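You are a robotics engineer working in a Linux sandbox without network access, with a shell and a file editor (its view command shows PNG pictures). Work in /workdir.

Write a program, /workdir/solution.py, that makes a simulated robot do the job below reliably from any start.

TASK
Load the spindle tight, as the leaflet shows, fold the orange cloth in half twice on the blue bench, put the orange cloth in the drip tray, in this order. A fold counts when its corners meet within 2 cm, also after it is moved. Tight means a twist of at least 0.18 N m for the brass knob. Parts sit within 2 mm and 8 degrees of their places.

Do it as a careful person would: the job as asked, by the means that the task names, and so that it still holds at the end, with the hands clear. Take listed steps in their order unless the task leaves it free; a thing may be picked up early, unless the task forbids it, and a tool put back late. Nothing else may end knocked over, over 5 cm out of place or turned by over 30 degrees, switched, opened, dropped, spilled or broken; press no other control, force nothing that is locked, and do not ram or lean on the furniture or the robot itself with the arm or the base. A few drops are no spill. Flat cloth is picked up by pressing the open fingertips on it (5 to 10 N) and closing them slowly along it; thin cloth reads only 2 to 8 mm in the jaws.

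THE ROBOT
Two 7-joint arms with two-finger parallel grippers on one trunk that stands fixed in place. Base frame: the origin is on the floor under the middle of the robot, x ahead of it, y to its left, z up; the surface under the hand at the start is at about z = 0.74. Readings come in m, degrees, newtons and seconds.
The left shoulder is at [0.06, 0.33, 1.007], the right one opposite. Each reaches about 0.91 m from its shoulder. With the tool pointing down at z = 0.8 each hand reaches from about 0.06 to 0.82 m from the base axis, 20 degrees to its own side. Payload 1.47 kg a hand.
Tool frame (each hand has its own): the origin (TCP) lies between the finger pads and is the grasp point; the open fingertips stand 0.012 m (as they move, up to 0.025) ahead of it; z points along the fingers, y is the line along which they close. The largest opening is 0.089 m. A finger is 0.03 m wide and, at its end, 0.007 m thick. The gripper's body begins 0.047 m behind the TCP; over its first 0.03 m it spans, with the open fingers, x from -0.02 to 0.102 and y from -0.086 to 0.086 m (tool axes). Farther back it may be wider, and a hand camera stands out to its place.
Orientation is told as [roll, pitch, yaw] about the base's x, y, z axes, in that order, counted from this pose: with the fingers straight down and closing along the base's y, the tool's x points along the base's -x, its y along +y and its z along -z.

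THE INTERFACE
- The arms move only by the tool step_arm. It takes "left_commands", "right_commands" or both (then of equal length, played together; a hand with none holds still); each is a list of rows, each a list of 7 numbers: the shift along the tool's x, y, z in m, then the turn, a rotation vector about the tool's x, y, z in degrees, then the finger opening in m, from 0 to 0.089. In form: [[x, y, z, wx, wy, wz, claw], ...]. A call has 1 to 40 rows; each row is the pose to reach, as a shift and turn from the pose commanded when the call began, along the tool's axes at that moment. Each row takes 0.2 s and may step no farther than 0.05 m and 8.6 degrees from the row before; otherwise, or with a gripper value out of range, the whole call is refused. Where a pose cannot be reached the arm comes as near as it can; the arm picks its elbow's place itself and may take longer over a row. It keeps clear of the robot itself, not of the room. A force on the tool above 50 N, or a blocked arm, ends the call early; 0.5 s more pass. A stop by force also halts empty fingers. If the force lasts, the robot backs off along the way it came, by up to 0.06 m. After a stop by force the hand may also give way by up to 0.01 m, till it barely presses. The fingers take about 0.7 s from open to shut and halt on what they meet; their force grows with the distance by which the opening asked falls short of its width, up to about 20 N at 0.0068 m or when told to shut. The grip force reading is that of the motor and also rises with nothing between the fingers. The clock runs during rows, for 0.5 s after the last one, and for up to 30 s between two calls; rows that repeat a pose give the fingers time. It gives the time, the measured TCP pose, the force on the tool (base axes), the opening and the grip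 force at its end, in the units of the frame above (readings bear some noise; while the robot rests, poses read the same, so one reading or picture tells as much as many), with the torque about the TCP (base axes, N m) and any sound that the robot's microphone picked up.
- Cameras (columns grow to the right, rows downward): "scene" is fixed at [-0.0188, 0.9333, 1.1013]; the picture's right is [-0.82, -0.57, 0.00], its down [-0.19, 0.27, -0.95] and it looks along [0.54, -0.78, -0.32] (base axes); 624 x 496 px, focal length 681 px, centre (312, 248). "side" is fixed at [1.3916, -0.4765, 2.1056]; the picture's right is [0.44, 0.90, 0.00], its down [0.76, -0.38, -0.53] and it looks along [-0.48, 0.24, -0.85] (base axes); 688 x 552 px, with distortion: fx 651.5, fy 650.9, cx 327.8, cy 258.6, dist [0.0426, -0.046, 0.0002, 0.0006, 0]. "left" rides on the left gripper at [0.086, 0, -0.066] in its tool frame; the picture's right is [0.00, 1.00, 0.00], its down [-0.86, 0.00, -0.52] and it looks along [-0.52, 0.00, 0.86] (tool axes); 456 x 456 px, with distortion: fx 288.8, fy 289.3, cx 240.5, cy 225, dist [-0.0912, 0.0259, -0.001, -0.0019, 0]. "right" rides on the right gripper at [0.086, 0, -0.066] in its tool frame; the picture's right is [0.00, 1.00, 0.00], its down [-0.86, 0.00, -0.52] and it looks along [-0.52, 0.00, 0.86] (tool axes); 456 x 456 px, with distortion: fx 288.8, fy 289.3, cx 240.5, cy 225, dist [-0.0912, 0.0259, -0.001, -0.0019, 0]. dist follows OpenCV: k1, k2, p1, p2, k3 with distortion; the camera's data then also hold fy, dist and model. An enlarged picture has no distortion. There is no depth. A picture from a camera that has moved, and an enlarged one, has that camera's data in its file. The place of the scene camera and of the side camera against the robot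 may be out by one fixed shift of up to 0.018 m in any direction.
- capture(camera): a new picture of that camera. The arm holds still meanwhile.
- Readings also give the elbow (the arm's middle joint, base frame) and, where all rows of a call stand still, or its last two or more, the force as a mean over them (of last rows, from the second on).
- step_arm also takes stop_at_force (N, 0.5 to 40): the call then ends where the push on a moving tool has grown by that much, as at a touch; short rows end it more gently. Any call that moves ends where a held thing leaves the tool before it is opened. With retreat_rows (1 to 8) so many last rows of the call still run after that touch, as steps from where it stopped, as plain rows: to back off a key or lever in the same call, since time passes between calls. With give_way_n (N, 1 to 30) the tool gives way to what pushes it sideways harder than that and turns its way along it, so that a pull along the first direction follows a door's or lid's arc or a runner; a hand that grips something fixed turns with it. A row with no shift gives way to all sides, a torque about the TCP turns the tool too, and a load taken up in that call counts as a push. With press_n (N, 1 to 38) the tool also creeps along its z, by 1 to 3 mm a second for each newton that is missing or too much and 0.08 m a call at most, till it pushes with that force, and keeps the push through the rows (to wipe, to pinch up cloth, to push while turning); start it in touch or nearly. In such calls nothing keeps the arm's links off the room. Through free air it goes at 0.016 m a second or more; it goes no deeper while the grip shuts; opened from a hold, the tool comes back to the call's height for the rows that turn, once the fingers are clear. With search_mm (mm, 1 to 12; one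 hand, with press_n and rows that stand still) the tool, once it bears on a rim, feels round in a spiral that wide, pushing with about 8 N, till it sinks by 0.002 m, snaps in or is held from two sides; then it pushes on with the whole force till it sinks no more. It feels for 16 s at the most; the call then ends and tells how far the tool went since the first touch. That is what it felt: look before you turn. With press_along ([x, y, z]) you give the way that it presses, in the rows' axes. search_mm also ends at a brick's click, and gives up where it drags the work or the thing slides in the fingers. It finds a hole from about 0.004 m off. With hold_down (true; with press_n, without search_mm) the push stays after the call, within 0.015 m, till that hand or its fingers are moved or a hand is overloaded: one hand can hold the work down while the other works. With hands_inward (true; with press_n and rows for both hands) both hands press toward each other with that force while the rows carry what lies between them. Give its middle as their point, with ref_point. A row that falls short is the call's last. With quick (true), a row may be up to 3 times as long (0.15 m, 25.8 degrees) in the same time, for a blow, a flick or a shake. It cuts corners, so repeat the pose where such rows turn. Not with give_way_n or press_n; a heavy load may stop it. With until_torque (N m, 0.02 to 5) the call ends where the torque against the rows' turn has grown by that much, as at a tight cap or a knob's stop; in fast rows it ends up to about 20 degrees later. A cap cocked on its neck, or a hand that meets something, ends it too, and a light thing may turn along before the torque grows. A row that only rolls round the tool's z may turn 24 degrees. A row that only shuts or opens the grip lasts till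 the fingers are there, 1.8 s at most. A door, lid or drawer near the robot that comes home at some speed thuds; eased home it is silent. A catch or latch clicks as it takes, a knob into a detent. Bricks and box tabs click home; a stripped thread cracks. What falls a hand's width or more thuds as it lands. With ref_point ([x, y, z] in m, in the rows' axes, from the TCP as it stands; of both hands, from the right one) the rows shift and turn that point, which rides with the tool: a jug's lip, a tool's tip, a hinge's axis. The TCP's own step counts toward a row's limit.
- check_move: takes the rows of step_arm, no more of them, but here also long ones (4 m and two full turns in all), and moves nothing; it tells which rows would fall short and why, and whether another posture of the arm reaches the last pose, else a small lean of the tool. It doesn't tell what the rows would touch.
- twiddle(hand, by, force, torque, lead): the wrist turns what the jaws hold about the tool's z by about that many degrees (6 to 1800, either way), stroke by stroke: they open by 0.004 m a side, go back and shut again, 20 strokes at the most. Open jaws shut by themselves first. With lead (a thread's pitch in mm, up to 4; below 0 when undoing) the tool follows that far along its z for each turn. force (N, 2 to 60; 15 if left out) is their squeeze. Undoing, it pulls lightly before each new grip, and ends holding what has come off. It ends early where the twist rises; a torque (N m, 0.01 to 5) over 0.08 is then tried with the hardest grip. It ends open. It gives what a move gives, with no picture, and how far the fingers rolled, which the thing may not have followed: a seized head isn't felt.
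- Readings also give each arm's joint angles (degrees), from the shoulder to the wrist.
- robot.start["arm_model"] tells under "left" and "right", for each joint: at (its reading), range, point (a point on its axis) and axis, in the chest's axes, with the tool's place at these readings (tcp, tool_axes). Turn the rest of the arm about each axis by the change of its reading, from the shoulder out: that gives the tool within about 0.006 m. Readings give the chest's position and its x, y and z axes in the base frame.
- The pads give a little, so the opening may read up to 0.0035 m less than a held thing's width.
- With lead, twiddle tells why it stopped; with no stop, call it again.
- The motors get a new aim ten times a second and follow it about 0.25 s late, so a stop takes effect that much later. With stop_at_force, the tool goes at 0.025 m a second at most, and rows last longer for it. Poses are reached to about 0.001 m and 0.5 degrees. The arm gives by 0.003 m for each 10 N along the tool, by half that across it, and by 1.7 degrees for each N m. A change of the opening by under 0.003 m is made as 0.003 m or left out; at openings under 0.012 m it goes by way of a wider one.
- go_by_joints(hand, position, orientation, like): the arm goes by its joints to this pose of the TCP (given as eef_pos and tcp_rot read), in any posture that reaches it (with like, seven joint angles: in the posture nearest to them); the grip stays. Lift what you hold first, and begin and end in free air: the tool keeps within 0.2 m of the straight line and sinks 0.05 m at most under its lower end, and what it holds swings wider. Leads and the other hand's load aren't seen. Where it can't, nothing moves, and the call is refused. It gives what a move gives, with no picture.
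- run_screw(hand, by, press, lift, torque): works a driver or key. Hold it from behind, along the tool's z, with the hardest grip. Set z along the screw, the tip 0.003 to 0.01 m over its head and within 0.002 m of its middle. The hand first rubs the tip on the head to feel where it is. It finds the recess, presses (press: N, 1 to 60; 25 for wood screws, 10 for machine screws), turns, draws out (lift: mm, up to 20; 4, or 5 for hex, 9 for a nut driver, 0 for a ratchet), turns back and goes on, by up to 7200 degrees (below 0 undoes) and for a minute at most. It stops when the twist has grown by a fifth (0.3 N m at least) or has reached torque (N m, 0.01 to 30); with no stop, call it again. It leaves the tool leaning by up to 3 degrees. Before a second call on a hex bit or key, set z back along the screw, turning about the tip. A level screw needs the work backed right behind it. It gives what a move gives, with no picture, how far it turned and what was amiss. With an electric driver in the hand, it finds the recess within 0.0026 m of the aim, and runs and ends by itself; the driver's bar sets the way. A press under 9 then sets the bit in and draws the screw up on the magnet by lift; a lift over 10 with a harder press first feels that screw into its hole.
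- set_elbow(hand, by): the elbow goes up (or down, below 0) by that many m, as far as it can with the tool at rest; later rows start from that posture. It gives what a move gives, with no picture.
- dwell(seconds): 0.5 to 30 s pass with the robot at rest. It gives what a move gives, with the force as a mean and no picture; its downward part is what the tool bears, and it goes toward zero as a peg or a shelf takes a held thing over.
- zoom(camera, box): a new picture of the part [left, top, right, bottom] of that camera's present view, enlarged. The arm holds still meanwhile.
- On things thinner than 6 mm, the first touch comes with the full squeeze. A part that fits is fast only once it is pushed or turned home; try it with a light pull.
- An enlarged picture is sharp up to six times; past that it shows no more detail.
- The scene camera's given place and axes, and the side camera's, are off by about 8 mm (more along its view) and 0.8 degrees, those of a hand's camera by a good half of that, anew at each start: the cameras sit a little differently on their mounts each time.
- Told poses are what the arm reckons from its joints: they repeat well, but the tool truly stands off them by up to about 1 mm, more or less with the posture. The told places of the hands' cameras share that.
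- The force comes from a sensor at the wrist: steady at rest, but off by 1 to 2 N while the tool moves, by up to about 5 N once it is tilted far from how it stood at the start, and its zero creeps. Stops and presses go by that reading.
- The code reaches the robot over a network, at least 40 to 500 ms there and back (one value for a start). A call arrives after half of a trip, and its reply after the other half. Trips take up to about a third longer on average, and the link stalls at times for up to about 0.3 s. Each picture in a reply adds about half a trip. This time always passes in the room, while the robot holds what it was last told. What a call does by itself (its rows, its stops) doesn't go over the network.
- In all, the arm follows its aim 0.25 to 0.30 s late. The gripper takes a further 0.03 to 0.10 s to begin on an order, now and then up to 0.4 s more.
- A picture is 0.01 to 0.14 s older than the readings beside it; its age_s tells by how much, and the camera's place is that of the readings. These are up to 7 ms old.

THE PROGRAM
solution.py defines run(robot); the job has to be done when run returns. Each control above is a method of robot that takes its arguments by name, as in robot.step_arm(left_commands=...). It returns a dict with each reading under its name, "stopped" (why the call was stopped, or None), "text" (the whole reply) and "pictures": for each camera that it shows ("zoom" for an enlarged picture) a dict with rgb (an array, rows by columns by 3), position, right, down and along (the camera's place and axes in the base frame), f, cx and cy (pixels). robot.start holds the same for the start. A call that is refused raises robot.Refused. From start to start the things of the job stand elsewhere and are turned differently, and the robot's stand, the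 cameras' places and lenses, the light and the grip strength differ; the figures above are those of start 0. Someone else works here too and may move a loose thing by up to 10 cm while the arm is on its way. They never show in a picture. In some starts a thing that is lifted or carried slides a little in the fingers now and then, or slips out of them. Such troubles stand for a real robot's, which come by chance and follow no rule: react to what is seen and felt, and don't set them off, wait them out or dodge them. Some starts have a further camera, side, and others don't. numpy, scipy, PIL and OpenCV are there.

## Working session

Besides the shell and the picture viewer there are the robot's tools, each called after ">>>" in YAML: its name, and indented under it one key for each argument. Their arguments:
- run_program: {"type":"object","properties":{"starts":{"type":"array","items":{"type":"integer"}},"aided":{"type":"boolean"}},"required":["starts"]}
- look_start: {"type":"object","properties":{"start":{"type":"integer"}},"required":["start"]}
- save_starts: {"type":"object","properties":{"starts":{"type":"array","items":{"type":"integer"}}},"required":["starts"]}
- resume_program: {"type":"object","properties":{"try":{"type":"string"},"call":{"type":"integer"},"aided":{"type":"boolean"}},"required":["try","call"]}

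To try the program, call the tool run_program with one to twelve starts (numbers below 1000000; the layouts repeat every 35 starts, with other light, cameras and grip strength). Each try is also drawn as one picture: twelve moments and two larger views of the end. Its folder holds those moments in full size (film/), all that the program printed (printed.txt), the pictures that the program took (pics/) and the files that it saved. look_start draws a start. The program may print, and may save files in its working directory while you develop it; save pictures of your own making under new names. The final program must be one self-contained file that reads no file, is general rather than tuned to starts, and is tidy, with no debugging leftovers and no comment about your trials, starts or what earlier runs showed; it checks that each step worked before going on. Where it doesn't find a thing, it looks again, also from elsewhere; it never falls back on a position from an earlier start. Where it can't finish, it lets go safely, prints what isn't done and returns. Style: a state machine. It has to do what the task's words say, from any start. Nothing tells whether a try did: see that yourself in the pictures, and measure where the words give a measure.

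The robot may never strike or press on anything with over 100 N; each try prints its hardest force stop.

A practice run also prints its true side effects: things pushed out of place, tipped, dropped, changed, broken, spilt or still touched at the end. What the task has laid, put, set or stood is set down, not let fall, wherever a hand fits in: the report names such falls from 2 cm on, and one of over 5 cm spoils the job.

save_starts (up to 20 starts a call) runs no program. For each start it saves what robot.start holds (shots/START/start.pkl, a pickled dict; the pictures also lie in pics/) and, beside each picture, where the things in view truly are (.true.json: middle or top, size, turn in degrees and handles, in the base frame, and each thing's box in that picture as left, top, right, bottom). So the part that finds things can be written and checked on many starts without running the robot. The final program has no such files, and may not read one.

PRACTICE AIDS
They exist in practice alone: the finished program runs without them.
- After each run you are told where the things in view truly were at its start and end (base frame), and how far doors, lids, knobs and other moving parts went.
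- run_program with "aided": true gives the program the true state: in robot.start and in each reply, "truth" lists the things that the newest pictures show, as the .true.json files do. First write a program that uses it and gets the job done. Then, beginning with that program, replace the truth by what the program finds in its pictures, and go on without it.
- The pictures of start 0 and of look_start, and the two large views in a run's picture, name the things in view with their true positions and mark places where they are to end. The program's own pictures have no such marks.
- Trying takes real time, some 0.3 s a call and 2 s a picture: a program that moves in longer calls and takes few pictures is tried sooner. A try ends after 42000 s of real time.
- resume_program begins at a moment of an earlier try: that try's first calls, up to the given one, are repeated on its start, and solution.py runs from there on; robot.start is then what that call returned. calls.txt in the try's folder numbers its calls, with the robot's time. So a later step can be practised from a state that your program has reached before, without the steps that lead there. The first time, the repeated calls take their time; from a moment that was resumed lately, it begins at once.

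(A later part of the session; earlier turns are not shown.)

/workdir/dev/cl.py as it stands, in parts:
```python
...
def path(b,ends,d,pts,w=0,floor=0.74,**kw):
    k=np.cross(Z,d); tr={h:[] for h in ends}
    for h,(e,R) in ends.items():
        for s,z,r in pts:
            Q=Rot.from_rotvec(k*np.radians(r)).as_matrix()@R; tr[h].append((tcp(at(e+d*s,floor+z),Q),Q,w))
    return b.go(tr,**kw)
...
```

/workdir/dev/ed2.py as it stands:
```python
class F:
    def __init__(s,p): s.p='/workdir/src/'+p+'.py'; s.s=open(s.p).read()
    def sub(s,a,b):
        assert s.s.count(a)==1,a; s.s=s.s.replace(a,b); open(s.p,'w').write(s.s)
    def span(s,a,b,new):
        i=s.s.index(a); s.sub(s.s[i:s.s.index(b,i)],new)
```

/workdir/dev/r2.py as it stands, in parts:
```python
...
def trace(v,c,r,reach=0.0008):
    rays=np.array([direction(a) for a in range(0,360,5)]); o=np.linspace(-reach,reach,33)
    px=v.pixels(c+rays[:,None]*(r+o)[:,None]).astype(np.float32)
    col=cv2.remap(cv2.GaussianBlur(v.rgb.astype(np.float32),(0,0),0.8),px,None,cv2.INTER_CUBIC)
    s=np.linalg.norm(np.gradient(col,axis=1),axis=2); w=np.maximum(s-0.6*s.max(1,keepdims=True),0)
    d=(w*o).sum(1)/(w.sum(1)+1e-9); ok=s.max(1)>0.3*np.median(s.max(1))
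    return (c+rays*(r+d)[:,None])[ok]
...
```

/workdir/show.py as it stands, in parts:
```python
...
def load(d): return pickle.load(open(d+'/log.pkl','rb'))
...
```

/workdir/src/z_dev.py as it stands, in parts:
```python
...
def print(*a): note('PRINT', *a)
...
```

>>> run_program:
  starts: [1130,1165,1157,1146,1167,1186,1121,1128,1137,1148,1176,519]
  aided: true

```text
start 1130: the program ran to its end; ended at 716 s after 378 calls; force stops 0; side effects: none; picture: runs/121_start1130/film.png
truly, at the start (base frame, m): dipping spindle middle [0.512, 0.092, 0.795], turned 5.0 degrees; white spacer middle [0.487, 0.429, 0.747], turned -30.0 degrees; large stator middle [0.527, 0.356, 0.75], turned 94.0 degrees; white spacer middle [0.418, 0.199, 0.747], turned 179.0 degrees; medium stator middle [0.665, 0.217, 0.748], turned -137.0 degrees; white spacer middle [0.578, 0.076, 0.747], turned 177.0 degrees; small stator middle [0.622, 0.289, 0.747], turned -6.0 degrees; brass knob middle [0.665, 0.111, 0.751], turned 67.0 degrees; orange cloth middle [0.6, -0.112, 0.741], its own corners [[0.434, 0.013, 0.741], [0.472, -0.276, 0.741], [0.766, -0.237, 0.741], [0.727, 0.044, 0.741]], 100% lying open; blue bench top [0.7, -0.1, 0.74], turned -90.0 degrees; drip tray top [0.54, -0.395, 0.744], turned -75.0 degrees; drip tray middle [0.54, -0.395, 0.75], turned -75.0 degrees
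truly, at the end (base frame, m): dipping spindle middle [0.517, 0.094, 0.795], turned 5.0 degrees; white spacer middle [0.516, 0.094, 0.82], turned -156.0 degrees; large stator middle [0.517, 0.094, 0.772], turned 93.0 degrees; white spacer middle [0.517, 0.094, 0.789], turned 177.0 degrees; medium stator middle [0.516, 0.093, 0.804], turned -135.0 degrees; white spacer middle [0.516, 0.093, 0.755], turned 176.0 degrees; small stator middle [0.516, 0.094, 0.834], turned -8.0 degrees; brass knob middle [0.517, 0.094, 0.853], turned -163.0 degrees; orange cloth middle [0.538, -0.405, 0.748], its own corners [[0.588, -0.318, 0.748], [0.585, -0.319, 0.747], [0.589, -0.324, 0.745], [0.586, -0.322, 0.75]], 26% lying open; blue bench top [0.7, -0.1, 0.74], turned -90.0 degrees; drip tray top [0.54, -0.395, 0.744], turned -75.0 degrees; drip tray middle [0.54, -0.395, 0.75], turned -75.0 degrees

start 1165: the program ran to its end; ended at 615 s after 318 calls; force stops 0; side effects: none; picture: runs/121_start1165/film.png
truly, at the start (base frame, m): dipping spindle middle [0.512, 0.092, 0.795], turned 5.0 degrees; white spacer middle [0.487, 0.429, 0.747], turned -30.0 degrees; large stator middle [0.527, 0.356, 0.75], turned 94.0 degrees; white spacer middle [0.418, 0.199, 0.747], turned 179.0 degrees; medium stator middle [0.665, 0.217, 0.748], turned -137.0 degrees; white spacer middle [0.578, 0.076, 0.747], turned 177.0 degrees; small stator middle [0.622, 0.289, 0.747], turned -6.0 degrees; brass knob middle [0.665, 0.111, 0.751], turned 67.0 degrees; orange cloth middle [0.6, -0.112, 0.741], its own corners [[0.434, 0.013, 0.741], [0.472, -0.276, 0.741], [0.766, -0.237, 0.741], [0.727, 0.044, 0.741]], 100% lying open; blue bench top [0.7, -0.1, 0.74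], turned -90.0 degrees; drip tray top [0.54, -0.395, 0.744], turned -75.0 degrees; drip tray middle [0.54, -0.395, 0.75], turned -75.0 degrees
truly, at the end (base frame, m): dipping spindle middle [0.517, 0.095, 0.795], turned 5.0 degrees; white spacer middle [0.517, 0.095, 0.82], turned -30.0 degrees; large stator middle [0.517, 0.096, 0.772], turned -173.0 degrees; white spacer middle [0.517, 0.096, 0.789], turned 179.0 degrees; medium stator middle [0.517, 0.095, 0.804], turned -138.0 degrees; white spacer middle [0.517, 0.096, 0.755], turned 177.0 degrees; small stator middle [0.517, 0.095, 0.834], turned -6.0 degrees; brass knob middle [0.517, 0.095, 0.853], turned -144.0 degrees; orange cloth middle [0.546, -0.4, 0.748], its own corners [[0.595, -0.312, 0.748], [0.591, -0.313, 0.747], [0.598, -0.322, 0.745], [0.595, -0.318, 0.75]], 26% lying open; blue bench top [0.7, -0.1, 0.74], turned -90.0 degrees; drip tray top [0.54, -0.395, 0.744], turned -75.0 degrees; drip tray middle [0.54, -0.395, 0.75], turned -75.0 degrees

start 1157: the program ran to its end; ended at 598 s after 296 calls; force stops 0; side effects: none; picture: runs/121_start1157/film.png
truly, at the start (base frame, m): dipping spindle middle [0.548, 0.15, 0.795], turned 102.0 degrees; white spacer middle [0.549, 0.277, 0.747], turned -178.0 degrees; large stator middle [0.662, 0.201, 0.75], turned -27.0 degrees; white spacer middle [0.702, 0.383, 0.747], turned 164.0 degrees; medium stator middle [0.458, 0.221, 0.748], turned -178.0 degrees; white spacer middle [0.545, 0.374, 0.747], turned 70.0 degrees; small stator middle [0.347, 0.154, 0.747], turned 149.0 degrees; brass knob middle [0.451, 0.156, 0.751], turned 81.0 degrees; orange cloth middle [0.573, -0.084, 0.741], its own corners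 [[0.421, 0.057, 0.741], [0.428, -0.232, 0.741], [0.725, -0.225, 0.741], [0.716, 0.059, 0.741]], 100% lying open; blue bench top [0.65, -0.05, 0.74], turned -90.0 degrees; drip tray top [0.621, -0.349, 0.744], turned -91.0 degrees; drip tray middle [0.621, -0.349, 0.75], turned -91.0 degrees
truly, at the end (base frame, m): dipping spindle middle [0.546, 0.15, 0.795], turned 109.0 degrees; white spacer middle [0.546, 0.15, 0.755], turned -171.0 degrees; large stator middle [0.546, 0.15, 0.772], turned -18.0 degrees; white spacer middle [0.546, 0.15, 0.82], turned 166.0 degrees; medium stator middle [0.546, 0.15, 0.804], turned -175.0 degrees; white spacer middle [0.546, 0.15, 0.789], turned 66.0 degrees; small stator middle [0.546, 0.15, 0.834], turned 149.0 degrees; brass knob middle [0.546, 0.15, 0.853], turned 135.0 degrees; orange cloth middle [0.625, -0.348, 0.748], its own corners [[0.694, -0.275, 0.748], [0.69, -0.275, 0.747], [0.693, -0.283, 0.745], [0.691, -0.278, 0.75]], 27% lying open; blue bench top [0.65, -0.05, 0.74], turned -90.0 degrees; drip tray top [0.621, -0.349, 0.744], turned -91.0 degrees; drip tray middle [0.621, -0.349, 0.75], turned -91.0 degrees

start 1146: the program ran to its end; ended at 684 s after 293 calls; force stops 0; side effects: none; picture: runs/121_start1146/film.png
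truly, at the start (base frame, m): dipping spindle middle [0.593, 0.109, 0.795], turned -146.0 degrees; white spacer middle [0.559, 0.201, 0.747], turned 96.0 degrees; large stator middle [0.471, 0.25, 0.75], turned -134.0 degrees; white spacer middle [0.48, 0.145, 0.747], turned -62.0 degrees; medium stator middle [0.63, 0.276, 0.748], turned -77.0 degrees; white spacer middle [0.401, 0.242, 0.747], turned 39.0 degrees; small stator middle [0.402, 0.15, 0.747], turned 98.0 degrees; brass knob middle [0.351, 0.421, 0.751], turned -159.0 degrees; orange cloth middle [0.502, -0.145, 0.741], its own corners [[0.347, -0.007, 0.741], [0.36, -0.296, 0.741], [0.658, -0.283, 0.741], [0.641, 0.001, 0.741]], 100% lying open; blue bench top [0.6, -0.1, 0.74], turned -90.0 degrees; drip tray top [0.414, -0.419, 0.744], turned -97.0 degrees; leaflet middle [0.799, 0.203, 0.873], turned -84.0 degrees; drip tray middle [0.414, -0.419, 0.75], turned -97.0 degrees
truly, at the end (base frame, m): dipping spindle middle [0.596, 0.111, 0.795], turned -146.0 degrees; white spacer middle [0.596, 0.112, 0.755], turned 95.0 degrees; large stator middle [0.596, 0.111, 0.772], turned -135.0 degrees; white spacer middle [0.596, 0.111, 0.789], turned -61.0 degrees; medium stator middle [0.596, 0.111, 0.804], turned -76.0 degrees; white spacer middle [0.595, 0.111, 0.82], turned 41.0 degrees; small stator middle [0.596, 0.111, 0.834], turned 99.0 degrees; brass knob middle [0.596, 0.111, 0.853], turned 154.0 degrees; orange cloth middle [0.422, -0.417, 0.748], its own corners [[0.502, -0.355, 0.748], [0.498, -0.355, 0.746], [0.501, -0.365, 0.745], [0.498, -0.359, 0.75]], 26% lying open; blue bench top [0.6, -0.1, 0.74], turned -90.0 degrees; drip tray top [0.414, -0.419, 0.744], turned -97.0 degrees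; drip tray middle [0.414, -0.419, 0.75], turned -97.0 degrees

start 1167: the program ran to its end; ended at 618 s after 300 calls; force stops 0; side effects: none; picture: runs/121_start1167/film.png
truly, at the start (base frame, m): dipping spindle middle [0.573, 0.119, 0.795], turned -86.0 degrees; white spacer middle [0.47, 0.13, 0.747], turned 95.0 degrees; large stator middle [0.391, 0.093, 0.75], turned -129.0 degrees; white spacer middle [0.559, 0.225, 0.747], turned -155.0 degrees; medium stator middle [0.49, 0.323, 0.748], turned 53.0 degrees; white spacer middle [0.505, 0.167, 0.747], turned -25.0 degrees; small stator middle [0.449, 0.215, 0.747], turned 164.0 degrees; brass knob middle [0.338, 0.381, 0.751], turned 173.0 degrees; orange cloth middle [0.485, -0.119, 0.741], its own corners [[0.353, 0.041, 0.741], [0.321, -0.246, 0.741], [0.617, -0.279, 0.741], [0.646, 0.003, 0.741]], 100% lying open; blue bench top [0.6, -0.1, 0.74], turned -90.0 degrees; drip tray top [0.527, -0.396, 0.744], turned -89.0 degrees; leaflet middle [0.773, 0.238, 0.873], turned -98.0 degrees; drip tray middle [0.527, -0.396, 0.75], turned -89.0 degrees
truly, at the end (base frame, m): dipping spindle middle [0.572, 0.122, 0.795], turned -85.0 degrees; white spacer middle [0.572, 0.122, 0.789], turned 93.0 degrees; large stator middle [0.573, 0.122, 0.772], turned -31.0 degrees; white spacer middle [0.573, 0.122, 0.82], turned -156.0 degrees; medium stator middle [0.572, 0.122, 0.804], turned 50.0 degrees; white spacer middle [0.573, 0.122, 0.755], turned -33.0 degrees; small stator middle [0.572, 0.122, 0.834], turned 164.0 degrees; brass knob middle [0.572, 0.122, 0.853], turned -57.0 degrees; orange cloth middle [0.522, -0.401, 0.748], its own corners [[0.59, -0.327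, 0.749], [0.586, -0.328, 0.747], [0.589, -0.335, 0.745], [0.588, -0.33, 0.75]], 25% lying open; blue bench top [0.6, -0.1, 0.74], turned -90.0 degrees; drip tray top [0.527, -0.396, 0.744], turned -89.0 degrees; drip tray middle [0.527, -0.396, 0.75], turned -89.0 degrees

start 1186: the program ran to its end; ended at 580 s after 290 calls; force stops 0; side effects: none; picture: runs/121_start1186/film.png
truly, at the start (base frame, m): dipping spindle middle [0.373, 0.436, 0.795], turned 19.0 degrees; white spacer middle [0.583, 0.432, 0.747], turned 55.0 degrees; large stator middle [0.527, 0.159, 0.75], turned -33.0 degrees; white spacer middle [0.526, 0.266, 0.747], turned 124.0 degrees; medium stator middle [0.519, 0.377, 0.748], turned -105.0 degrees; white spacer middle [0.676, 0.102, 0.747], turned -177.0 degrees; small stator middle [0.466, 0.265, 0.747], turned 48.0 degrees; brass knob middle [0.58, 0.311, 0.751], turned 109.0 degrees; orange cloth middle [0.56, -0.088, 0.741], its own corners [[0.388, 0.027, 0.741], [0.44, -0.257, 0.741], [0.733, -0.203, 0.741], [0.679, 0.075, 0.741]], 100% lying open; blue bench top [0.65, -0.05, 0.74], turned -90.0 degrees; drip tray top [0.509, -0.399, 0.744], turned -64.0 degrees; drip tray middle [0.509, -0.399, 0.75], turned -64.0 degrees
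truly, at the end (base frame, m): dipping spindle middle [0.378, 0.438, 0.795], turned 20.0 degrees; white spacer middle [0.379, 0.438, 0.755], turned 56.0 degrees; large stator middle [0.379, 0.438, 0.772], turned -28.0 degrees; white spacer middle [0.379, 0.438, 0.789], turned 127.0 degrees; medium stator middle [0.379, 0.438, 0.804], turned -106.0 degrees; white spacer middle [0.379, 0.438, 0.82], turned 176.0 degrees; small stator middle [0.378, 0.438, 0.834], turned 55.0 degrees; brass knob middle [0.378, 0.438, 0.853], turned -156.0 degrees; orange cloth middle [0.511, -0.398, 0.747], its own corners [[0.545, -0.303, 0.748], [0.543, -0.305, 0.747], [0.549, -0.312, 0.745], [0.544, -0.309, 0.75]], 27% lying open; blue bench top [0.65, -0.05, 0.74], turned -90.0 degrees; drip tray top [0.509, -0.399, 0.744], turned -64.0 degrees; drip tray middle [0.509, -0.399, 0.75], turned -64.0 degrees

start 1121: the program ran to its end; ended at 679 s after 307 calls; force stops 0; side effects: none; picture: runs/121_start1121/film.png
truly, at the start (base frame, m): dipping spindle middle [0.522, 0.353, 0.795], turned 2.0 degrees; white spacer middle [0.336, 0.17, 0.747], turned -94.0 degrees; large stator middle [0.546, 0.116, 0.75], turned 91.0 degrees; white spacer middle [0.568, 0.232, 0.747], turned -135.0 degrees; medium stator middle [0.339, 0.302, 0.748], turned 107.0 degrees; white spacer middle [0.568, 0.186, 0.747], turned 140.0 degrees; small stator middle [0.482, 0.198, 0.747], turned -11.0 degrees; brass knob middle [0.38, 0.07, 0.751], turned -130.0 degrees; orange cloth middle [0.428, -0.146, 0.741], its own corners [[0.296, 0.014, 0.741], [0.265, -0.274, 0.741], [0.561, -0.306, 0.741], [0.588, -0.023, 0.741]], 100% lying open; blue bench top [0.55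, -0.1, 0.74], turned -90.0 degrees; drip tray top [0.444, -0.431, 0.744], turned -88.0 degrees; leaflet middle [0.757, 0.188, 0.873], turned -96.0 degrees; drip tray middle [0.444, -0.431, 0.75], turned -88.0 degrees
truly, at the end (base frame, m): dipping spindle middle [0.524, 0.357, 0.795], turned 2.0 degrees; white spacer middle [0.524, 0.357, 0.82], turned -93.0 degrees; large stator middle [0.525, 0.357, 0.772], turned -166.0 degrees; white spacer middle [0.524, 0.357, 0.755], turned -135.0 degrees; medium stator middle [0.524, 0.357, 0.804], turned 108.0 degrees; white spacer middle [0.524, 0.357, 0.789], turned 140.0 degrees; small stator middle [0.524, 0.357, 0.834], turned -10.0 degrees; brass knob middle [0.524, 0.357, 0.853], turned 176.0 degrees; orange cloth middle [0.441, -0.436, 0.747], its own corners [[0.509, -0.362, 0.748], [0.506, -0.362, 0.746], [0.509, -0.369, 0.745], [0.506, -0.365, 0.75]], 26% lying open; blue bench top [0.55, -0.1, 0.74], turned -90.0 degrees; drip tray top [0.444, -0.431, 0.744], turned -88.0 degrees; drip tray middle [0.444, -0.431, 0.75], turned -88.0 degrees

start 1128: the program ran to its end; ended at 2172 s after 1343 calls; force stops 0; side effects: dip spacer on the floor; picture: runs/121_start1128/film.png
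truly, at the start (base frame, m): dipping spindle middle [0.332, 0.375, 0.795], turned 40.0 degrees; white spacer middle [0.312, 0.056, 0.747], turned 179.0 degrees; large stator middle [0.479, 0.334, 0.75], turned 15.0 degrees; white spacer middle [0.423, 0.069, 0.747], turned -41.0 degrees; medium stator middle [0.641, 0.197, 0.748], turned -47.0 degrees; white spacer middle [0.544, 0.111, 0.747], turned -31.0 degrees; small stator middle [0.48, 0.135, 0.747], turned 135.0 degrees; brass knob middle [0.33, 0.218, 0.751], turned 125.0 degrees; orange cloth middle [0.509, -0.127, 0.741], its own corners [[0.345, 0.0, 0.741], [0.377, -0.287, 0.741], [0.673, -0.254, 0.741], [0.638, 0.028, 0.741]], 100% lying open; blue bench top [0.6, -0.1, 0.74], turned -90.0 degrees; drip tray top [0.459, -0.42, 0.744], turned -95.0 degrees; drip tray middle [0.459, -0.42, 0.75], turned -95.0 degrees
truly, at the end (base frame, m): dipping spindle middle [0.339, 0.366, 0.795], turned 40.0 degrees; white spacer middle [-0.221, 0.395, 0.009], turned -3.0 degrees; large stator middle [0.339, 0.366, 0.772], turned 15.0 degrees; white spacer middle [0.339, 0.366, 0.755], turned -26.0 degrees; medium stator middle [0.339, 0.366, 0.804], turned -47.0 degrees; white spacer middle [0.339, 0.366, 0.789], turned -133.0 degrees; small stator middle [0.48, 0.135, 0.747], turned 135.0 degrees; brass knob middle [0.33, 0.218, 0.751], turned 125.0 degrees; orange cloth middle [0.509, -0.127, 0.741], its own corners [[0.345, 0.0, 0.741], [0.377, -0.287, 0.741], [0.673, -0.254, 0.741], [0.638, 0.028, 0.741]], 100% lying open; blue bench top [0.6, -0.1, 0.74], turned -90.0 degrees; drip tray top [0.459, -0.42, 0.744], turned -95.0 degrees; drip tray middle [0.459, -0.42, 0.75], turned -95.0 degrees

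start 1137: the program ran to its end; ended at 857 s after 377 calls; force stops 0; side effects: none; picture: runs/121_start1137/film.png
truly, at the start (base frame, m): dipping spindle middle [0.519, 0.294, 0.795], turned -88.0 degrees; white spacer middle [0.462, 0.075, 0.747], turned -61.0 degrees; large stator middle [0.433, 0.187, 0.75], turned 111.0 degrees; white spacer middle [0.454, 0.119, 0.747], turned -148.0 degrees; medium stator middle [0.579, 0.168, 0.748], turned 136.0 degrees; white spacer middle [0.569, 0.079, 0.747], turned 19.0 degrees; small stator middle [0.368, 0.433, 0.747], turned -110.0 degrees; brass knob middle [0.64, 0.361, 0.751], turned 78.0 degrees; orange cloth middle [0.551, -0.1, 0.741], its own corners [[0.393, 0.034, 0.741], [0.412, -0.254, 0.741], [0.709, -0.235, 0.741], [0.688, 0.048, 0.741]], 100% lying open; blue bench top [0.65, -0.1, 0.74], turned -90.0 degrees; drip tray top [0.479, -0.386, 0.744], turned -85.0 degrees
truly, at the end (base frame, m): dipping spindle middle [0.524, 0.3, 0.795], turned -87.0 degrees; white spacer middle [0.524, 0.3, 0.82], turned 144.0 degrees; large stator middle [0.524, 0.299, 0.772], turned 115.0 degrees; white spacer middle [0.524, 0.3, 0.755], turned -144.0 degrees; medium stator middle [0.524, 0.3, 0.804], turned 133.0 degrees; white spacer middle [0.524, 0.3, 0.789], turned 20.0 degrees; small stator middle [0.524, 0.3, 0.834], turned -10.0 degrees; brass knob middle [0.524, 0.3, 0.853], turned -129.0 degrees; orange cloth middle [0.477, -0.393, 0.748], its own corners [[0.542, -0.317, 0.748], [0.539, -0.317, 0.747], [0.542, -0.324, 0.745], [0.539, -0.32, 0.75]], 26% lying open; blue bench top [0.65, -0.1, 0.74], turned -90.0 degrees; drip tray top [0.479, -0.386, 0.744], turned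 -85.0 degrees; drip tray middle [0.479, -0.386, 0.75], turned -85.0 degrees

start 1148: the program ran to its end; ended at 626 s after 300 calls; force stops 0; side effects: none; picture: runs/121_start1148/film.png
truly, at the start (base frame, m): dipping spindle middle [0.468, 0.16, 0.795], turned -137.0 degrees; white spacer middle [0.455, 0.373, 0.747], turned -92.0 degrees; large stator middle [0.364, 0.342, 0.75], turned -133.0 degrees; white spacer middle [0.391, 0.241, 0.747], turned 40.0 degrees; medium stator middle [0.563, 0.316, 0.748], turned -68.0 degrees; white spacer middle [0.253, 0.128, 0.747], turned 50.0 degrees; small stator middle [0.566, 0.452, 0.747], turned -155.0 degrees; brass knob middle [0.27, 0.24, 0.751], turned -23.0 degrees; orange cloth middle [0.426, -0.094, 0.741], its own corners [[0.264, 0.036, 0.741], [0.291, -0.251, 0.741], [0.588, -0.224, 0.741], [0.558, 0.058, 0.741]], 100% lying open; blue bench top [0.55, -0.05, 0.74], turned -90.0 degrees; drip tray top [0.461, -0.418, 0.744], turned -124.0 degrees; leaflet middle [0.719, 0.277, 0.873], turned -87.0 degrees; drip tray middle [0.461, -0.418, 0.75], turned -124.0 degrees
truly, at the end (base frame, m): dipping spindle middle [0.466, 0.166, 0.795], turned -132.0 degrees; white spacer middle [0.467, 0.166, 0.789], turned -88.0 degrees; large stator middle [0.467, 0.166, 0.772], turned -126.0 degrees; white spacer middle [0.466, 0.166, 0.755], turned 43.0 degrees; medium stator middle [0.467, 0.166, 0.804], turned -65.0 degrees; white spacer middle [0.467, 0.166, 0.82], turned 49.0 degrees; small stator middle [0.467, 0.167, 0.834], turned -176.0 degrees; brass knob middle [0.466, 0.166, 0.853], turned -111.0 degrees; orange cloth middle [0.457, -0.417, 0.748], its own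 corners [[0.554, -0.39, 0.748], [0.55, -0.39, 0.747], [0.549, -0.396, 0.745], [0.55, -0.391, 0.75]], 27% lying open; blue bench top [0.55, -0.05, 0.74], turned -90.0 degrees; drip tray top [0.461, -0.418, 0.744], turned -124.0 degrees; drip tray middle [0.461, -0.418, 0.75], turned -124.0 degrees

start 1176: the program ran to its end; ended at 720 s after 343 calls; force stops 0; side effects: none; picture: runs/121_start1176/film.png
truly, at the start (base frame, m): dipping spindle middle [0.578, 0.078, 0.795], turned -85.0 degrees; white spacer middle [0.424, 0.077, 0.747], turned -66.0 degrees; large stator middle [0.587, 0.183, 0.75], turned -30.0 degrees; white spacer middle [0.549, 0.334, 0.747], turned 18.0 degrees; medium stator middle [0.496, 0.217, 0.748], turned -167.0 degrees; white spacer middle [0.561, 0.242, 0.747], turned 39.0 degrees; small stator middle [0.384, 0.285, 0.747], turned -23.0 degrees; brass knob middle [0.391, 0.225, 0.751], turned -39.0 degrees; orange cloth middle [0.48, -0.182, 0.741], its own corners [[0.338, -0.031, 0.741], [0.325, -0.319, 0.741], [0.623, -0.333, 0.741], [0.632, -0.049, 0.741]], 100% lying open; blue bench top [0.65, -0.15, 0.74], turned -90.0 degrees; drip tray top [0.6, -0.472, 0.744], turned -106.0 degrees; leaflet middle [0.809, 0.112, 0.873], turned -97.0 degrees
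truly, at the end (base frame, m): dipping spindle middle [0.583, 0.077, 0.795], turned -86.0 degrees; white spacer middle [0.583, 0.077, 0.755], turned -66.0 degrees; large stator middle [0.583, 0.077, 0.772], turned 100.0 degrees; white spacer middle [0.583, 0.078, 0.82], turned 17.0 degrees; medium stator middle [0.582, 0.077, 0.804], turned -168.0 degrees; white spacer middle [0.583, 0.078, 0.789], turned 38.0 degrees; small stator middle [0.582, 0.077, 0.834], turned -25.0 degrees; brass knob middle [0.583, 0.077, 0.853], turned 81.0 degrees; orange cloth middle [0.601, -0.469, 0.748], its own corners [[0.686, -0.416, 0.747], [0.682, -0.415, 0.746], [0.685, -0.425, 0.745], [0.685, -0.421, 0.75]], 26% lying open; blue bench top [0.65, -0.15, 0.74], turned -90.0 degrees; drip tray top [0.6, -0.472, 0.744], turned -106.0 degrees; drip tray middle [0.6, -0.472, 0.75], turned -106.0 degrees

start 519: the program ran to its end; ended at 679 s after 292 calls; force stops 0; side effects: none; picture: runs/121_start519/film.png
truly, at the start (base frame, m): dipping spindle middle [0.425, 0.301, 0.795], turned -131.0 degrees; white spacer middle [0.368, 0.214, 0.747], turned -71.0 degrees; large stator middle [0.633, 0.319, 0.75], turned 9.0 degrees; white spacer middle [0.33, 0.409, 0.747], turned 98.0 degrees; medium stator middle [0.537, 0.315, 0.748], turned 119.0 degrees; white spacer middle [0.431, 0.553, 0.747], turned -127.0 degrees; small stator middle [0.324, 0.322, 0.747], turned 92.0 degrees; brass knob middle [0.521, 0.22, 0.751], turned -66.0 degrees; orange cloth middle [0.511, -0.01, 0.741], its own corners [[0.336, 0.101, 0.741], [0.395, -0.182, 0.741], [0.687, -0.121, 0.741], [0.625, 0.156, 0.741]], 100% lying open; blue bench top [0.6, 0.0, 0.74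], turned -90.0 degrees; drip tray top [0.518, -0.343, 0.744], turned -53.0 degrees; drip tray middle [0.518, -0.343, 0.75], turned -53.0 degrees
truly, at the end (base frame, m): dipping spindle middle [0.428, 0.306, 0.795], turned -123.0 degrees; white spacer middle [0.428, 0.306, 0.755], turned -64.0 degrees; large stator middle [0.428, 0.306, 0.772], turned 14.0 degrees; white spacer middle [0.428, 0.306, 0.789], turned 97.0 degrees; medium stator middle [0.428, 0.306, 0.804], turned 122.0 degrees; white spacer middle [0.428, 0.306, 0.82], turned -120.0 degrees; small stator middle [0.428, 0.306, 0.834], turned 96.0 degrees; brass knob middle [0.428, 0.306, 0.853], turned -129.0 degrees; orange cloth middle [0.519, -0.349, 0.748], its own corners [[0.534, -0.25, 0.748], [0.532, -0.252, 0.746], [0.538, -0.256, 0.745], [0.532, -0.255, 0.75]], 27% lying open; blue bench top [0.6, 0.0, 0.74], turned -90.0 degrees; drip tray top [0.518, -0.343, 0.744], turned -53.0 degrees; drip tray middle [0.518, -0.343, 0.75], turned -53.0 degrees
```

```bash
cd /workdir; ./lh 121; ./ls1 121; ./lr 121
```

```text
1121: (300x294 290) (298x293 290) 024|024 (150x299 7) 04|052 (150x152 10) 056 (152x152 7)  far 8
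1128:  
1130: (296x294 291) (298x294 291) (295x298 294) 029|023 (150x299 6) 044|056 (151x153 9) 056 (145x144 6)  far 7
1137: (299x293 289) 024|024 (150x299 6) 051|057 (151x152 9) 051 (146x144 7)  far 8
1146: (299x294 289) (297x298 293) 023|027 (150x298 8) 034|057 (150x152 13) 061 (147x145 8)  far 10
1148: (300x293 288) 022|03 (150x298 6) 052|056 (151x152 8) 048 (150x149 6)  far 8
1157: (300x295 289) (299x294 289) (296x298 293) 023|023 (149x299 7) 04|057 (150x152 10) 057 (151x149 7)  far 9
1165: (297x294 291) (298x294 291) (295x298 294) 024|024 (150x299 7) 032|056 (151x152 11) 056 (151x150 7)  far 12
1167: (299x294 289) 024|028 (150x299 7) 043|056 (151x152 9) 064 (146x145 7)  far 9
1176: (299x293 288) (299x294 288) 024|024 (150x298 6) 041|059 (150x153 12) 067 (148x147 6)  far 10
1186: (298x293 289) (297x292 289) 029|026 (150x298 7) 035|048 (149x152 11) 061 (147x147 8)  far 10
519: (298x293 289) 028|025 (150x298 6) 053|053 (149x152 9) 059 (148x149 7)  far 8
1121: fetch: the large stator moved;OK;
1128: thread: slip;  held err [0.5, -0.7, 0.4] 180;thread: slip;thread: slip;fetch: the spacer is nowhere to be seen;fetch: the spacer is nowhere to be seen;fetch: the spacer is nowhere to be seen;fetch: the spacer is nowhere to be seen;fetch: the spacer is nowhere to be seen;fetch: the spacer is nowhere to be seen;fetch: the spacer is nowhere to be seen;fetch: the spacer is nowhere to be seen;fetch: the spacer is nowhere to be seen;fetch: the spacer is nowhere to be seen;fetch: the spacer is nowhere to be seen;fetch: the spacer is nowhere to be seen;fetch: the spacer is nowhere to be seen;fetch: the spacer is nowhere to be seen;fetch: the spacer is nowhere to be seen;fetch: the spacer is nowhere to be seen;fetch: the spacer is nowhere to be seen;fetch: the spacer is nowhere to be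 seen;fetch: the spacer is nowhere to be seen;fetch: the spacer is nowhere to be seen;fetch: the spacer is nowhere to be seen;fetch: the spacer is nowhere to be seen;fetch: the spacer is nowhere to be seen;fetch: the spacer is nowhere to be seen;fetch: the spacer is nowhere to be seen;Not done: the spindle is not loaded tight; the cloth is not folded twice; the cloth is not;
1130: thread: slip;OK;
1137: lift_off: slip;  held err [1.4, 1.1, -3.5] 179;thread: slip;thread: slip;fetch: the small stator moved;OK;
1146: OK;
1148:   held err [-1.0, -1.4, 2.6] 0;OK;
1157: OK;
1165: fetch: the large stator moved;OK;
1167: fetch: the large stator moved;OK;
1176: lift_off: slip;thread: slip;OK;
1186:   held err [0.1, -0.4, -3.1] 0;OK;
519: OK;
1121: [69, 27] ; 1128: ; 1130: [33, 0] [17, 15] ; 1137: [69, 21] ; 1146: [69, 0] [69, 25] ; 1148: [69, 29] ; 1157: [51, 0] [29, 23] ; 1165: [37, 0] [15, 17] ; 1167: [69, 17] ; 1176: [69, 69] ; 1186: [69, 19] ; 519: [43, 39] ; 
```

```bash
cd /workdir && sed -n 1,200p runs/121_start1128/dbg.txt | grep -n -B3 -A6 "thread: stopped" | cut -c1-190 | tail -42; grep -h "held thing left" runs/*/printed.txt runs/*/dbg.txt 2>/dev/null | grep -v '^  !' | sed 's/PRINT //' | cut -d: -f1 | sort | uniq -c; grep -l "is nowhere to be seen" runs/*/dbg.txt runs/*/printed.txt | tr '\n' ' '
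```

```text
10-[47] fetch 65.3
11-[56] thread 79.5
12-  ! 57 stopped in row 16 (left hand): the held thing left the tool; the commanded pose is now the measured one
13:PRINT thread: stopped in row 16 (left hand): the held thing left the tool; the commanded pose is now the measured one
14-[57] recover 83.6
15-[63] survey 90.5
16-seen 2 views 7 missing [] maxerr 3 
17-[75] fetch 98.8
18-[85] thread 114.8
19-  held err [0.5, -0.7, 0.4] 180
--
26-[130] thread 190.9
27-  ! 131 stopped in row 7 (left hand): the held thing left the tool; the commanded pose is now the measured one
28-  sound 131 heard: thud
29:PRINT thread: stopped in row 7 (left hand): the held thing left the tool; the commanded pose is now the measured one
30-[131] recover 192.9
31-  sound 132 heard: thud, thud
32-[137] survey 199.9
33-seen 8 views 4 missing ['spacer'] maxerr 3 
34-[164] feel_stack 242.6
35-[174] fetch 263.1
36-[184] thread 278.3
37-  ! 185 stopped in row 6 (left hand): the held thing left the tool; the commanded pose is now the measured one
38-  sound 185 heard: thud
39:PRINT thread: stopped in row 6 (left hand): the held thing left the tool; the commanded pose is now the measured one
40-[185] recover 280.0
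41-[191] survey 288.3
42-seen 8 views 4 missing ['spacer'] maxerr 3 [('spacer', array([0.508, 0.266]), array([-0.09,  1.  ,  0.  ]), 90)]
43-[216] feel_stack 328.6
44-[226] fetch 349.7
45-[235] put_down 365.5
      1    ! 18 stopped in row 11 (left hand)
      1    ! 26 stopped in row 3 (left hand)
      1    ! 47 stopped in row 3 (left hand)
      1    ! 53 stopped in row 3 (left hand)
      2    ! 6 stopped in row 11 (left hand)
      1    ! 89 stopped in row 3 (left hand)
      1 <run_path>.Slipped
      1 <run_path>.Trouble
      1 TROUBLE stopped in row 7 (left hand)
      1 [3]  t11.1 p[0.4143, -0.1978, 0.7665] e[0. 0. 0.] r[0.1, 0.1, -95.6] F[-0.3, -0.2, 0.9] T[-0.01, 0.01, -0.01] w0.0036 g0.6  ['stopped in row 11 (right hand)
      1 [3]  t11.1 p[0.4364, 0.0536, 0.7665] e[0. 0. 0.] r[-0.3, -0.1, 84.1] F[-0.1, 0.2, 1.0] T[0.0, 0.01, -0.01] w0.0027 g10.3  ['stopped in row 11 (right hand)
      4 fetch
      4 hold_base
     55 lift_off
      1 lift_off stopped in row 4 (left hand)
      1 lift_off stopped in row 6 (left hand)
      9 put_down
      1 put_down stopped in row 12 (left hand)
      1 put_down stopped in row 13 (left hand)
      1 put_down stopped in row 14 (left hand)
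      2 put_down stopped in row 5 (left hand)
      1 put_down stopped in row 6 (left hand)
      3 put_down stopped in row 7 (left hand)
      2 put_down stopped in row 9 (left hand)
      3 start_knob
      1 survey
      1 survey stopped in row 5 (left hand)
     29 thread
runs/036_start3/dbg.txt runs/039_start30/dbg.txt runs/051_start18/dbg.txt runs/051_start24/dbg.txt runs/055_start67/dbg.txt runs/121_start1128/dbg.txt runs/103_start474/printed.txt 
```

```bash
cd /workdir && for n in $(grep '^  !.*held thing' runs/121_start1128/dbg.txt | awk '{print $2}'); do awk -v n=$n '$1>=n-3 && $1<=n' runs/121_start1128/trace.txt | cut -c1-150; echo; done
```

```text
54 76.2 step_arm l 1 {'stop_at_force': 6} [0.4334, 0.0675, 0.7699] [-0.1, -22.2, 169.9] [-0.3, -0.6, -0.3] 0.0315 0.1 [1, 35, 34, 110, -11, 62, 30] 
55 77.6 step_arm l 1  [0.4335, 0.0662, 0.7701] [-0.1, -22.2, 169.9] [-0.4, -0.9, -0.1] 0.0164 23.2 [1, 35, 34, 110, -11, 62, 31] 
56 79.5 step_arm l 6  [0.4327, 0.0668, 0.9006] [-0.1, -21.9, 169.8] [-0.6, -0.4, -0.7] 0.0164 22.7 [-2, 21, 38, 104, -4, 79, 27] 
57 83.6 step_arm l 16  [0.3418, 0.3712, 0.9007] [0.1, -21.8, 170.4] [-0.3, -0.5, -0.9] 0.0077 0.0 [-28, -14, 22, 141, -1, 74, -16] stopped in row 16 (

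128 187.4 step_arm l 1 {'stop_at_force': 6} [0.3129, 0.0551, 0.7685] [0.0, -0.2, 90.0] [0.0, 0.3, -0.5] 0.0315 0.0 [2, 9, 44, 149, -14, 26, -32] 
129 188.7 step_arm l 1  [0.3128, 0.0551, 0.7686] [0.0, -0.2, 90.0] [-0.1, 0.2, -0.6] 0.0164 24.7 [2, 9, 44, 149, -14, 26, -32] 
130 190.9 step_arm l 7  [0.3126, 0.0547, 0.9031] [0.0, 0.0, 90.0] [0.1, -0.3, -0.5] 0.0164 24.4 [1, -19, 45, 142, 17, 53, -56] 
131 192.9 step_arm l 16  [0.3209, 0.1782, 0.903] [-0.1, 0.1, 90.0] [0.0, 0.0, -0.4] 0.0066 0.1 [1, -33, 29, 155, 18, 56, -75] stopped in row 7 (left h

182 275.0 step_arm l 1 {'stop_at_force': 6} [0.5436, 0.1104, 0.7678] [0.0, 0.1, -40.1] [0.5, -0.5, -0.6] 0.0315 0.1 [7, 30, 18, 114, -14, 39, 174] 
183 276.1 step_arm l 1  [0.5436, 0.1105, 0.768] [0.0, 0.1, -40.0] [0.5, -0.4, -0.5] 0.0168 23.0 [7, 30, 18, 114, -14, 39, 174] 
184 278.3 step_arm l 7  [0.5439, 0.1097, 0.9025] [0.0, 0.2, -40.0] [0.8, -0.6, -0.4] 0.0168 23.2 [10, 16, 15, 108, -5, 57, 168] 
185 280.0 step_arm l 20  [0.5153, 0.1464, 0.9021] [0.1, 0.0, -75.6] [0.5, 0.0, -0.4] 0.0077 0.0 [5, 8, 18, 118, -3, 54, 129] stopped in row 6 (left ha
```

```bash
cd /workdir && cat > dev/rolls.py <<'E'
import pickle,glob,re,numpy as np,os
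R=[]
for d in sorted(glob.glob('/workdir/runs/*')):
    if not(os.path.exists(d+'/trace.txt') and os.path.exists(d+'/log.pkl')): continue
    dbg=open(d+'/dbg.txt').read()
    N=[int(x) for x in re.findall(r'^  ! (\d+) stopped in row \d+ \(left hand\): the held',dbg,re.M)]
    if not N: continue
    try: L=pickle.load(open(d+'/log.pkl','rb'))
    except Exception: continue
    tr={int(l.split()[0]):l for l in open(d+'/trace.txt') if l.split()[3]=='l'}
    for n in N:
        if n not in tr: continue
        p=np.array(eval(re.search(r'\[[^\]]*\]',tr[n]).group()))
        prev=[k for k in tr if k<n and 'stop_at_force' in tr[k]]
        if not prev: continue
        g=np.array(eval(re.search(r'\[[^\]]*\]',tr[max(prev)]).group()))
        B=[e for e in L if e['n']<n and e['truth']]; A=[e for e in L if n<e['n']<n+30 and e['truth']]
        F=[e for e in B if e.get('tag')=='locate' and e['state']=='fetch']
        if not(F and A): continue
        kind=F[-1]['kind']
        old=[np.array(t['centre']) for e in B[-25:] for t in e['truth'] if kind in t['name']]
        new=[np.array(t['centre']) for e in A for t in e['truth'] if kind in t['name']]
        new=[c for c in new if min(np.linalg.norm(c-o) for o in old)>0.003]
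        R.append((kind,round(100*(p[2]-g[2])),round(100*np.linalg.norm((p-g)[:2])),round(100*np.linalg.norm((new[0]-p)[:2])) if new else -1))
for k in sorted({r[0] for r in R}): print(k,' '.join(f'{r[1]}/{r[2]}:{r[3]}' for r in sorted(R) if r[0]==k))
E
python3 dev/rolls.py
```

```text
knob -1/1:-1 2/1:-1 3/28:11 4/14:6 9/0:2 9/23:21 14/6:2 14/12:4 15/0:25 15/6:10 17/1:195 22/19:10
large stator 8/0:-1 10/0:1 11/0:1 11/0:10 13/0:1 13/4:0 15/0:1 16/0:9 16/12:8
medium stator 8/0:3 9/0:-1 9/0:1 10/0:2 10/0:2 12/0:1 13/0:1 14/0:1 14/0:5 14/11:3 16/0:1 16/9:6
small stator 2/27:6 7/0:23 8/0:1 8/0:9 15/0:0 16/0:1 16/0:24 16/5:1 16/5:1 16/10:4 16/17:5
spacer -5/0:1 6/0:1 8/0:7 9/0:1 9/0:4 13/0:3 13/5:10 13/5:12 13/7:7 13/12:58 13/20:11 13/25:4 13/32:16 14/0:0 14/10:6 15/8:1 16/0:27 16/41:4 30/15:21
```

```bash
cd /workdir && cat > /tmp/e.py <<'E'
import sys; sys.path.insert(0,'/workdir/dev')
from ed2 import F
J=F('d_job')
J.sub('''        if not options:
''','''        if not options:
            self.setbacks += 3              # the whole bench has been searched in vain
''')
E
python3 /tmp/e.py; ./fin && cp solution.py keep/final_v7.py; awk 'length>112' solution.py
```

```text
479a952c5744ea2f6bff75f1d1f7c933  solution.py
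1539 solution.py
```

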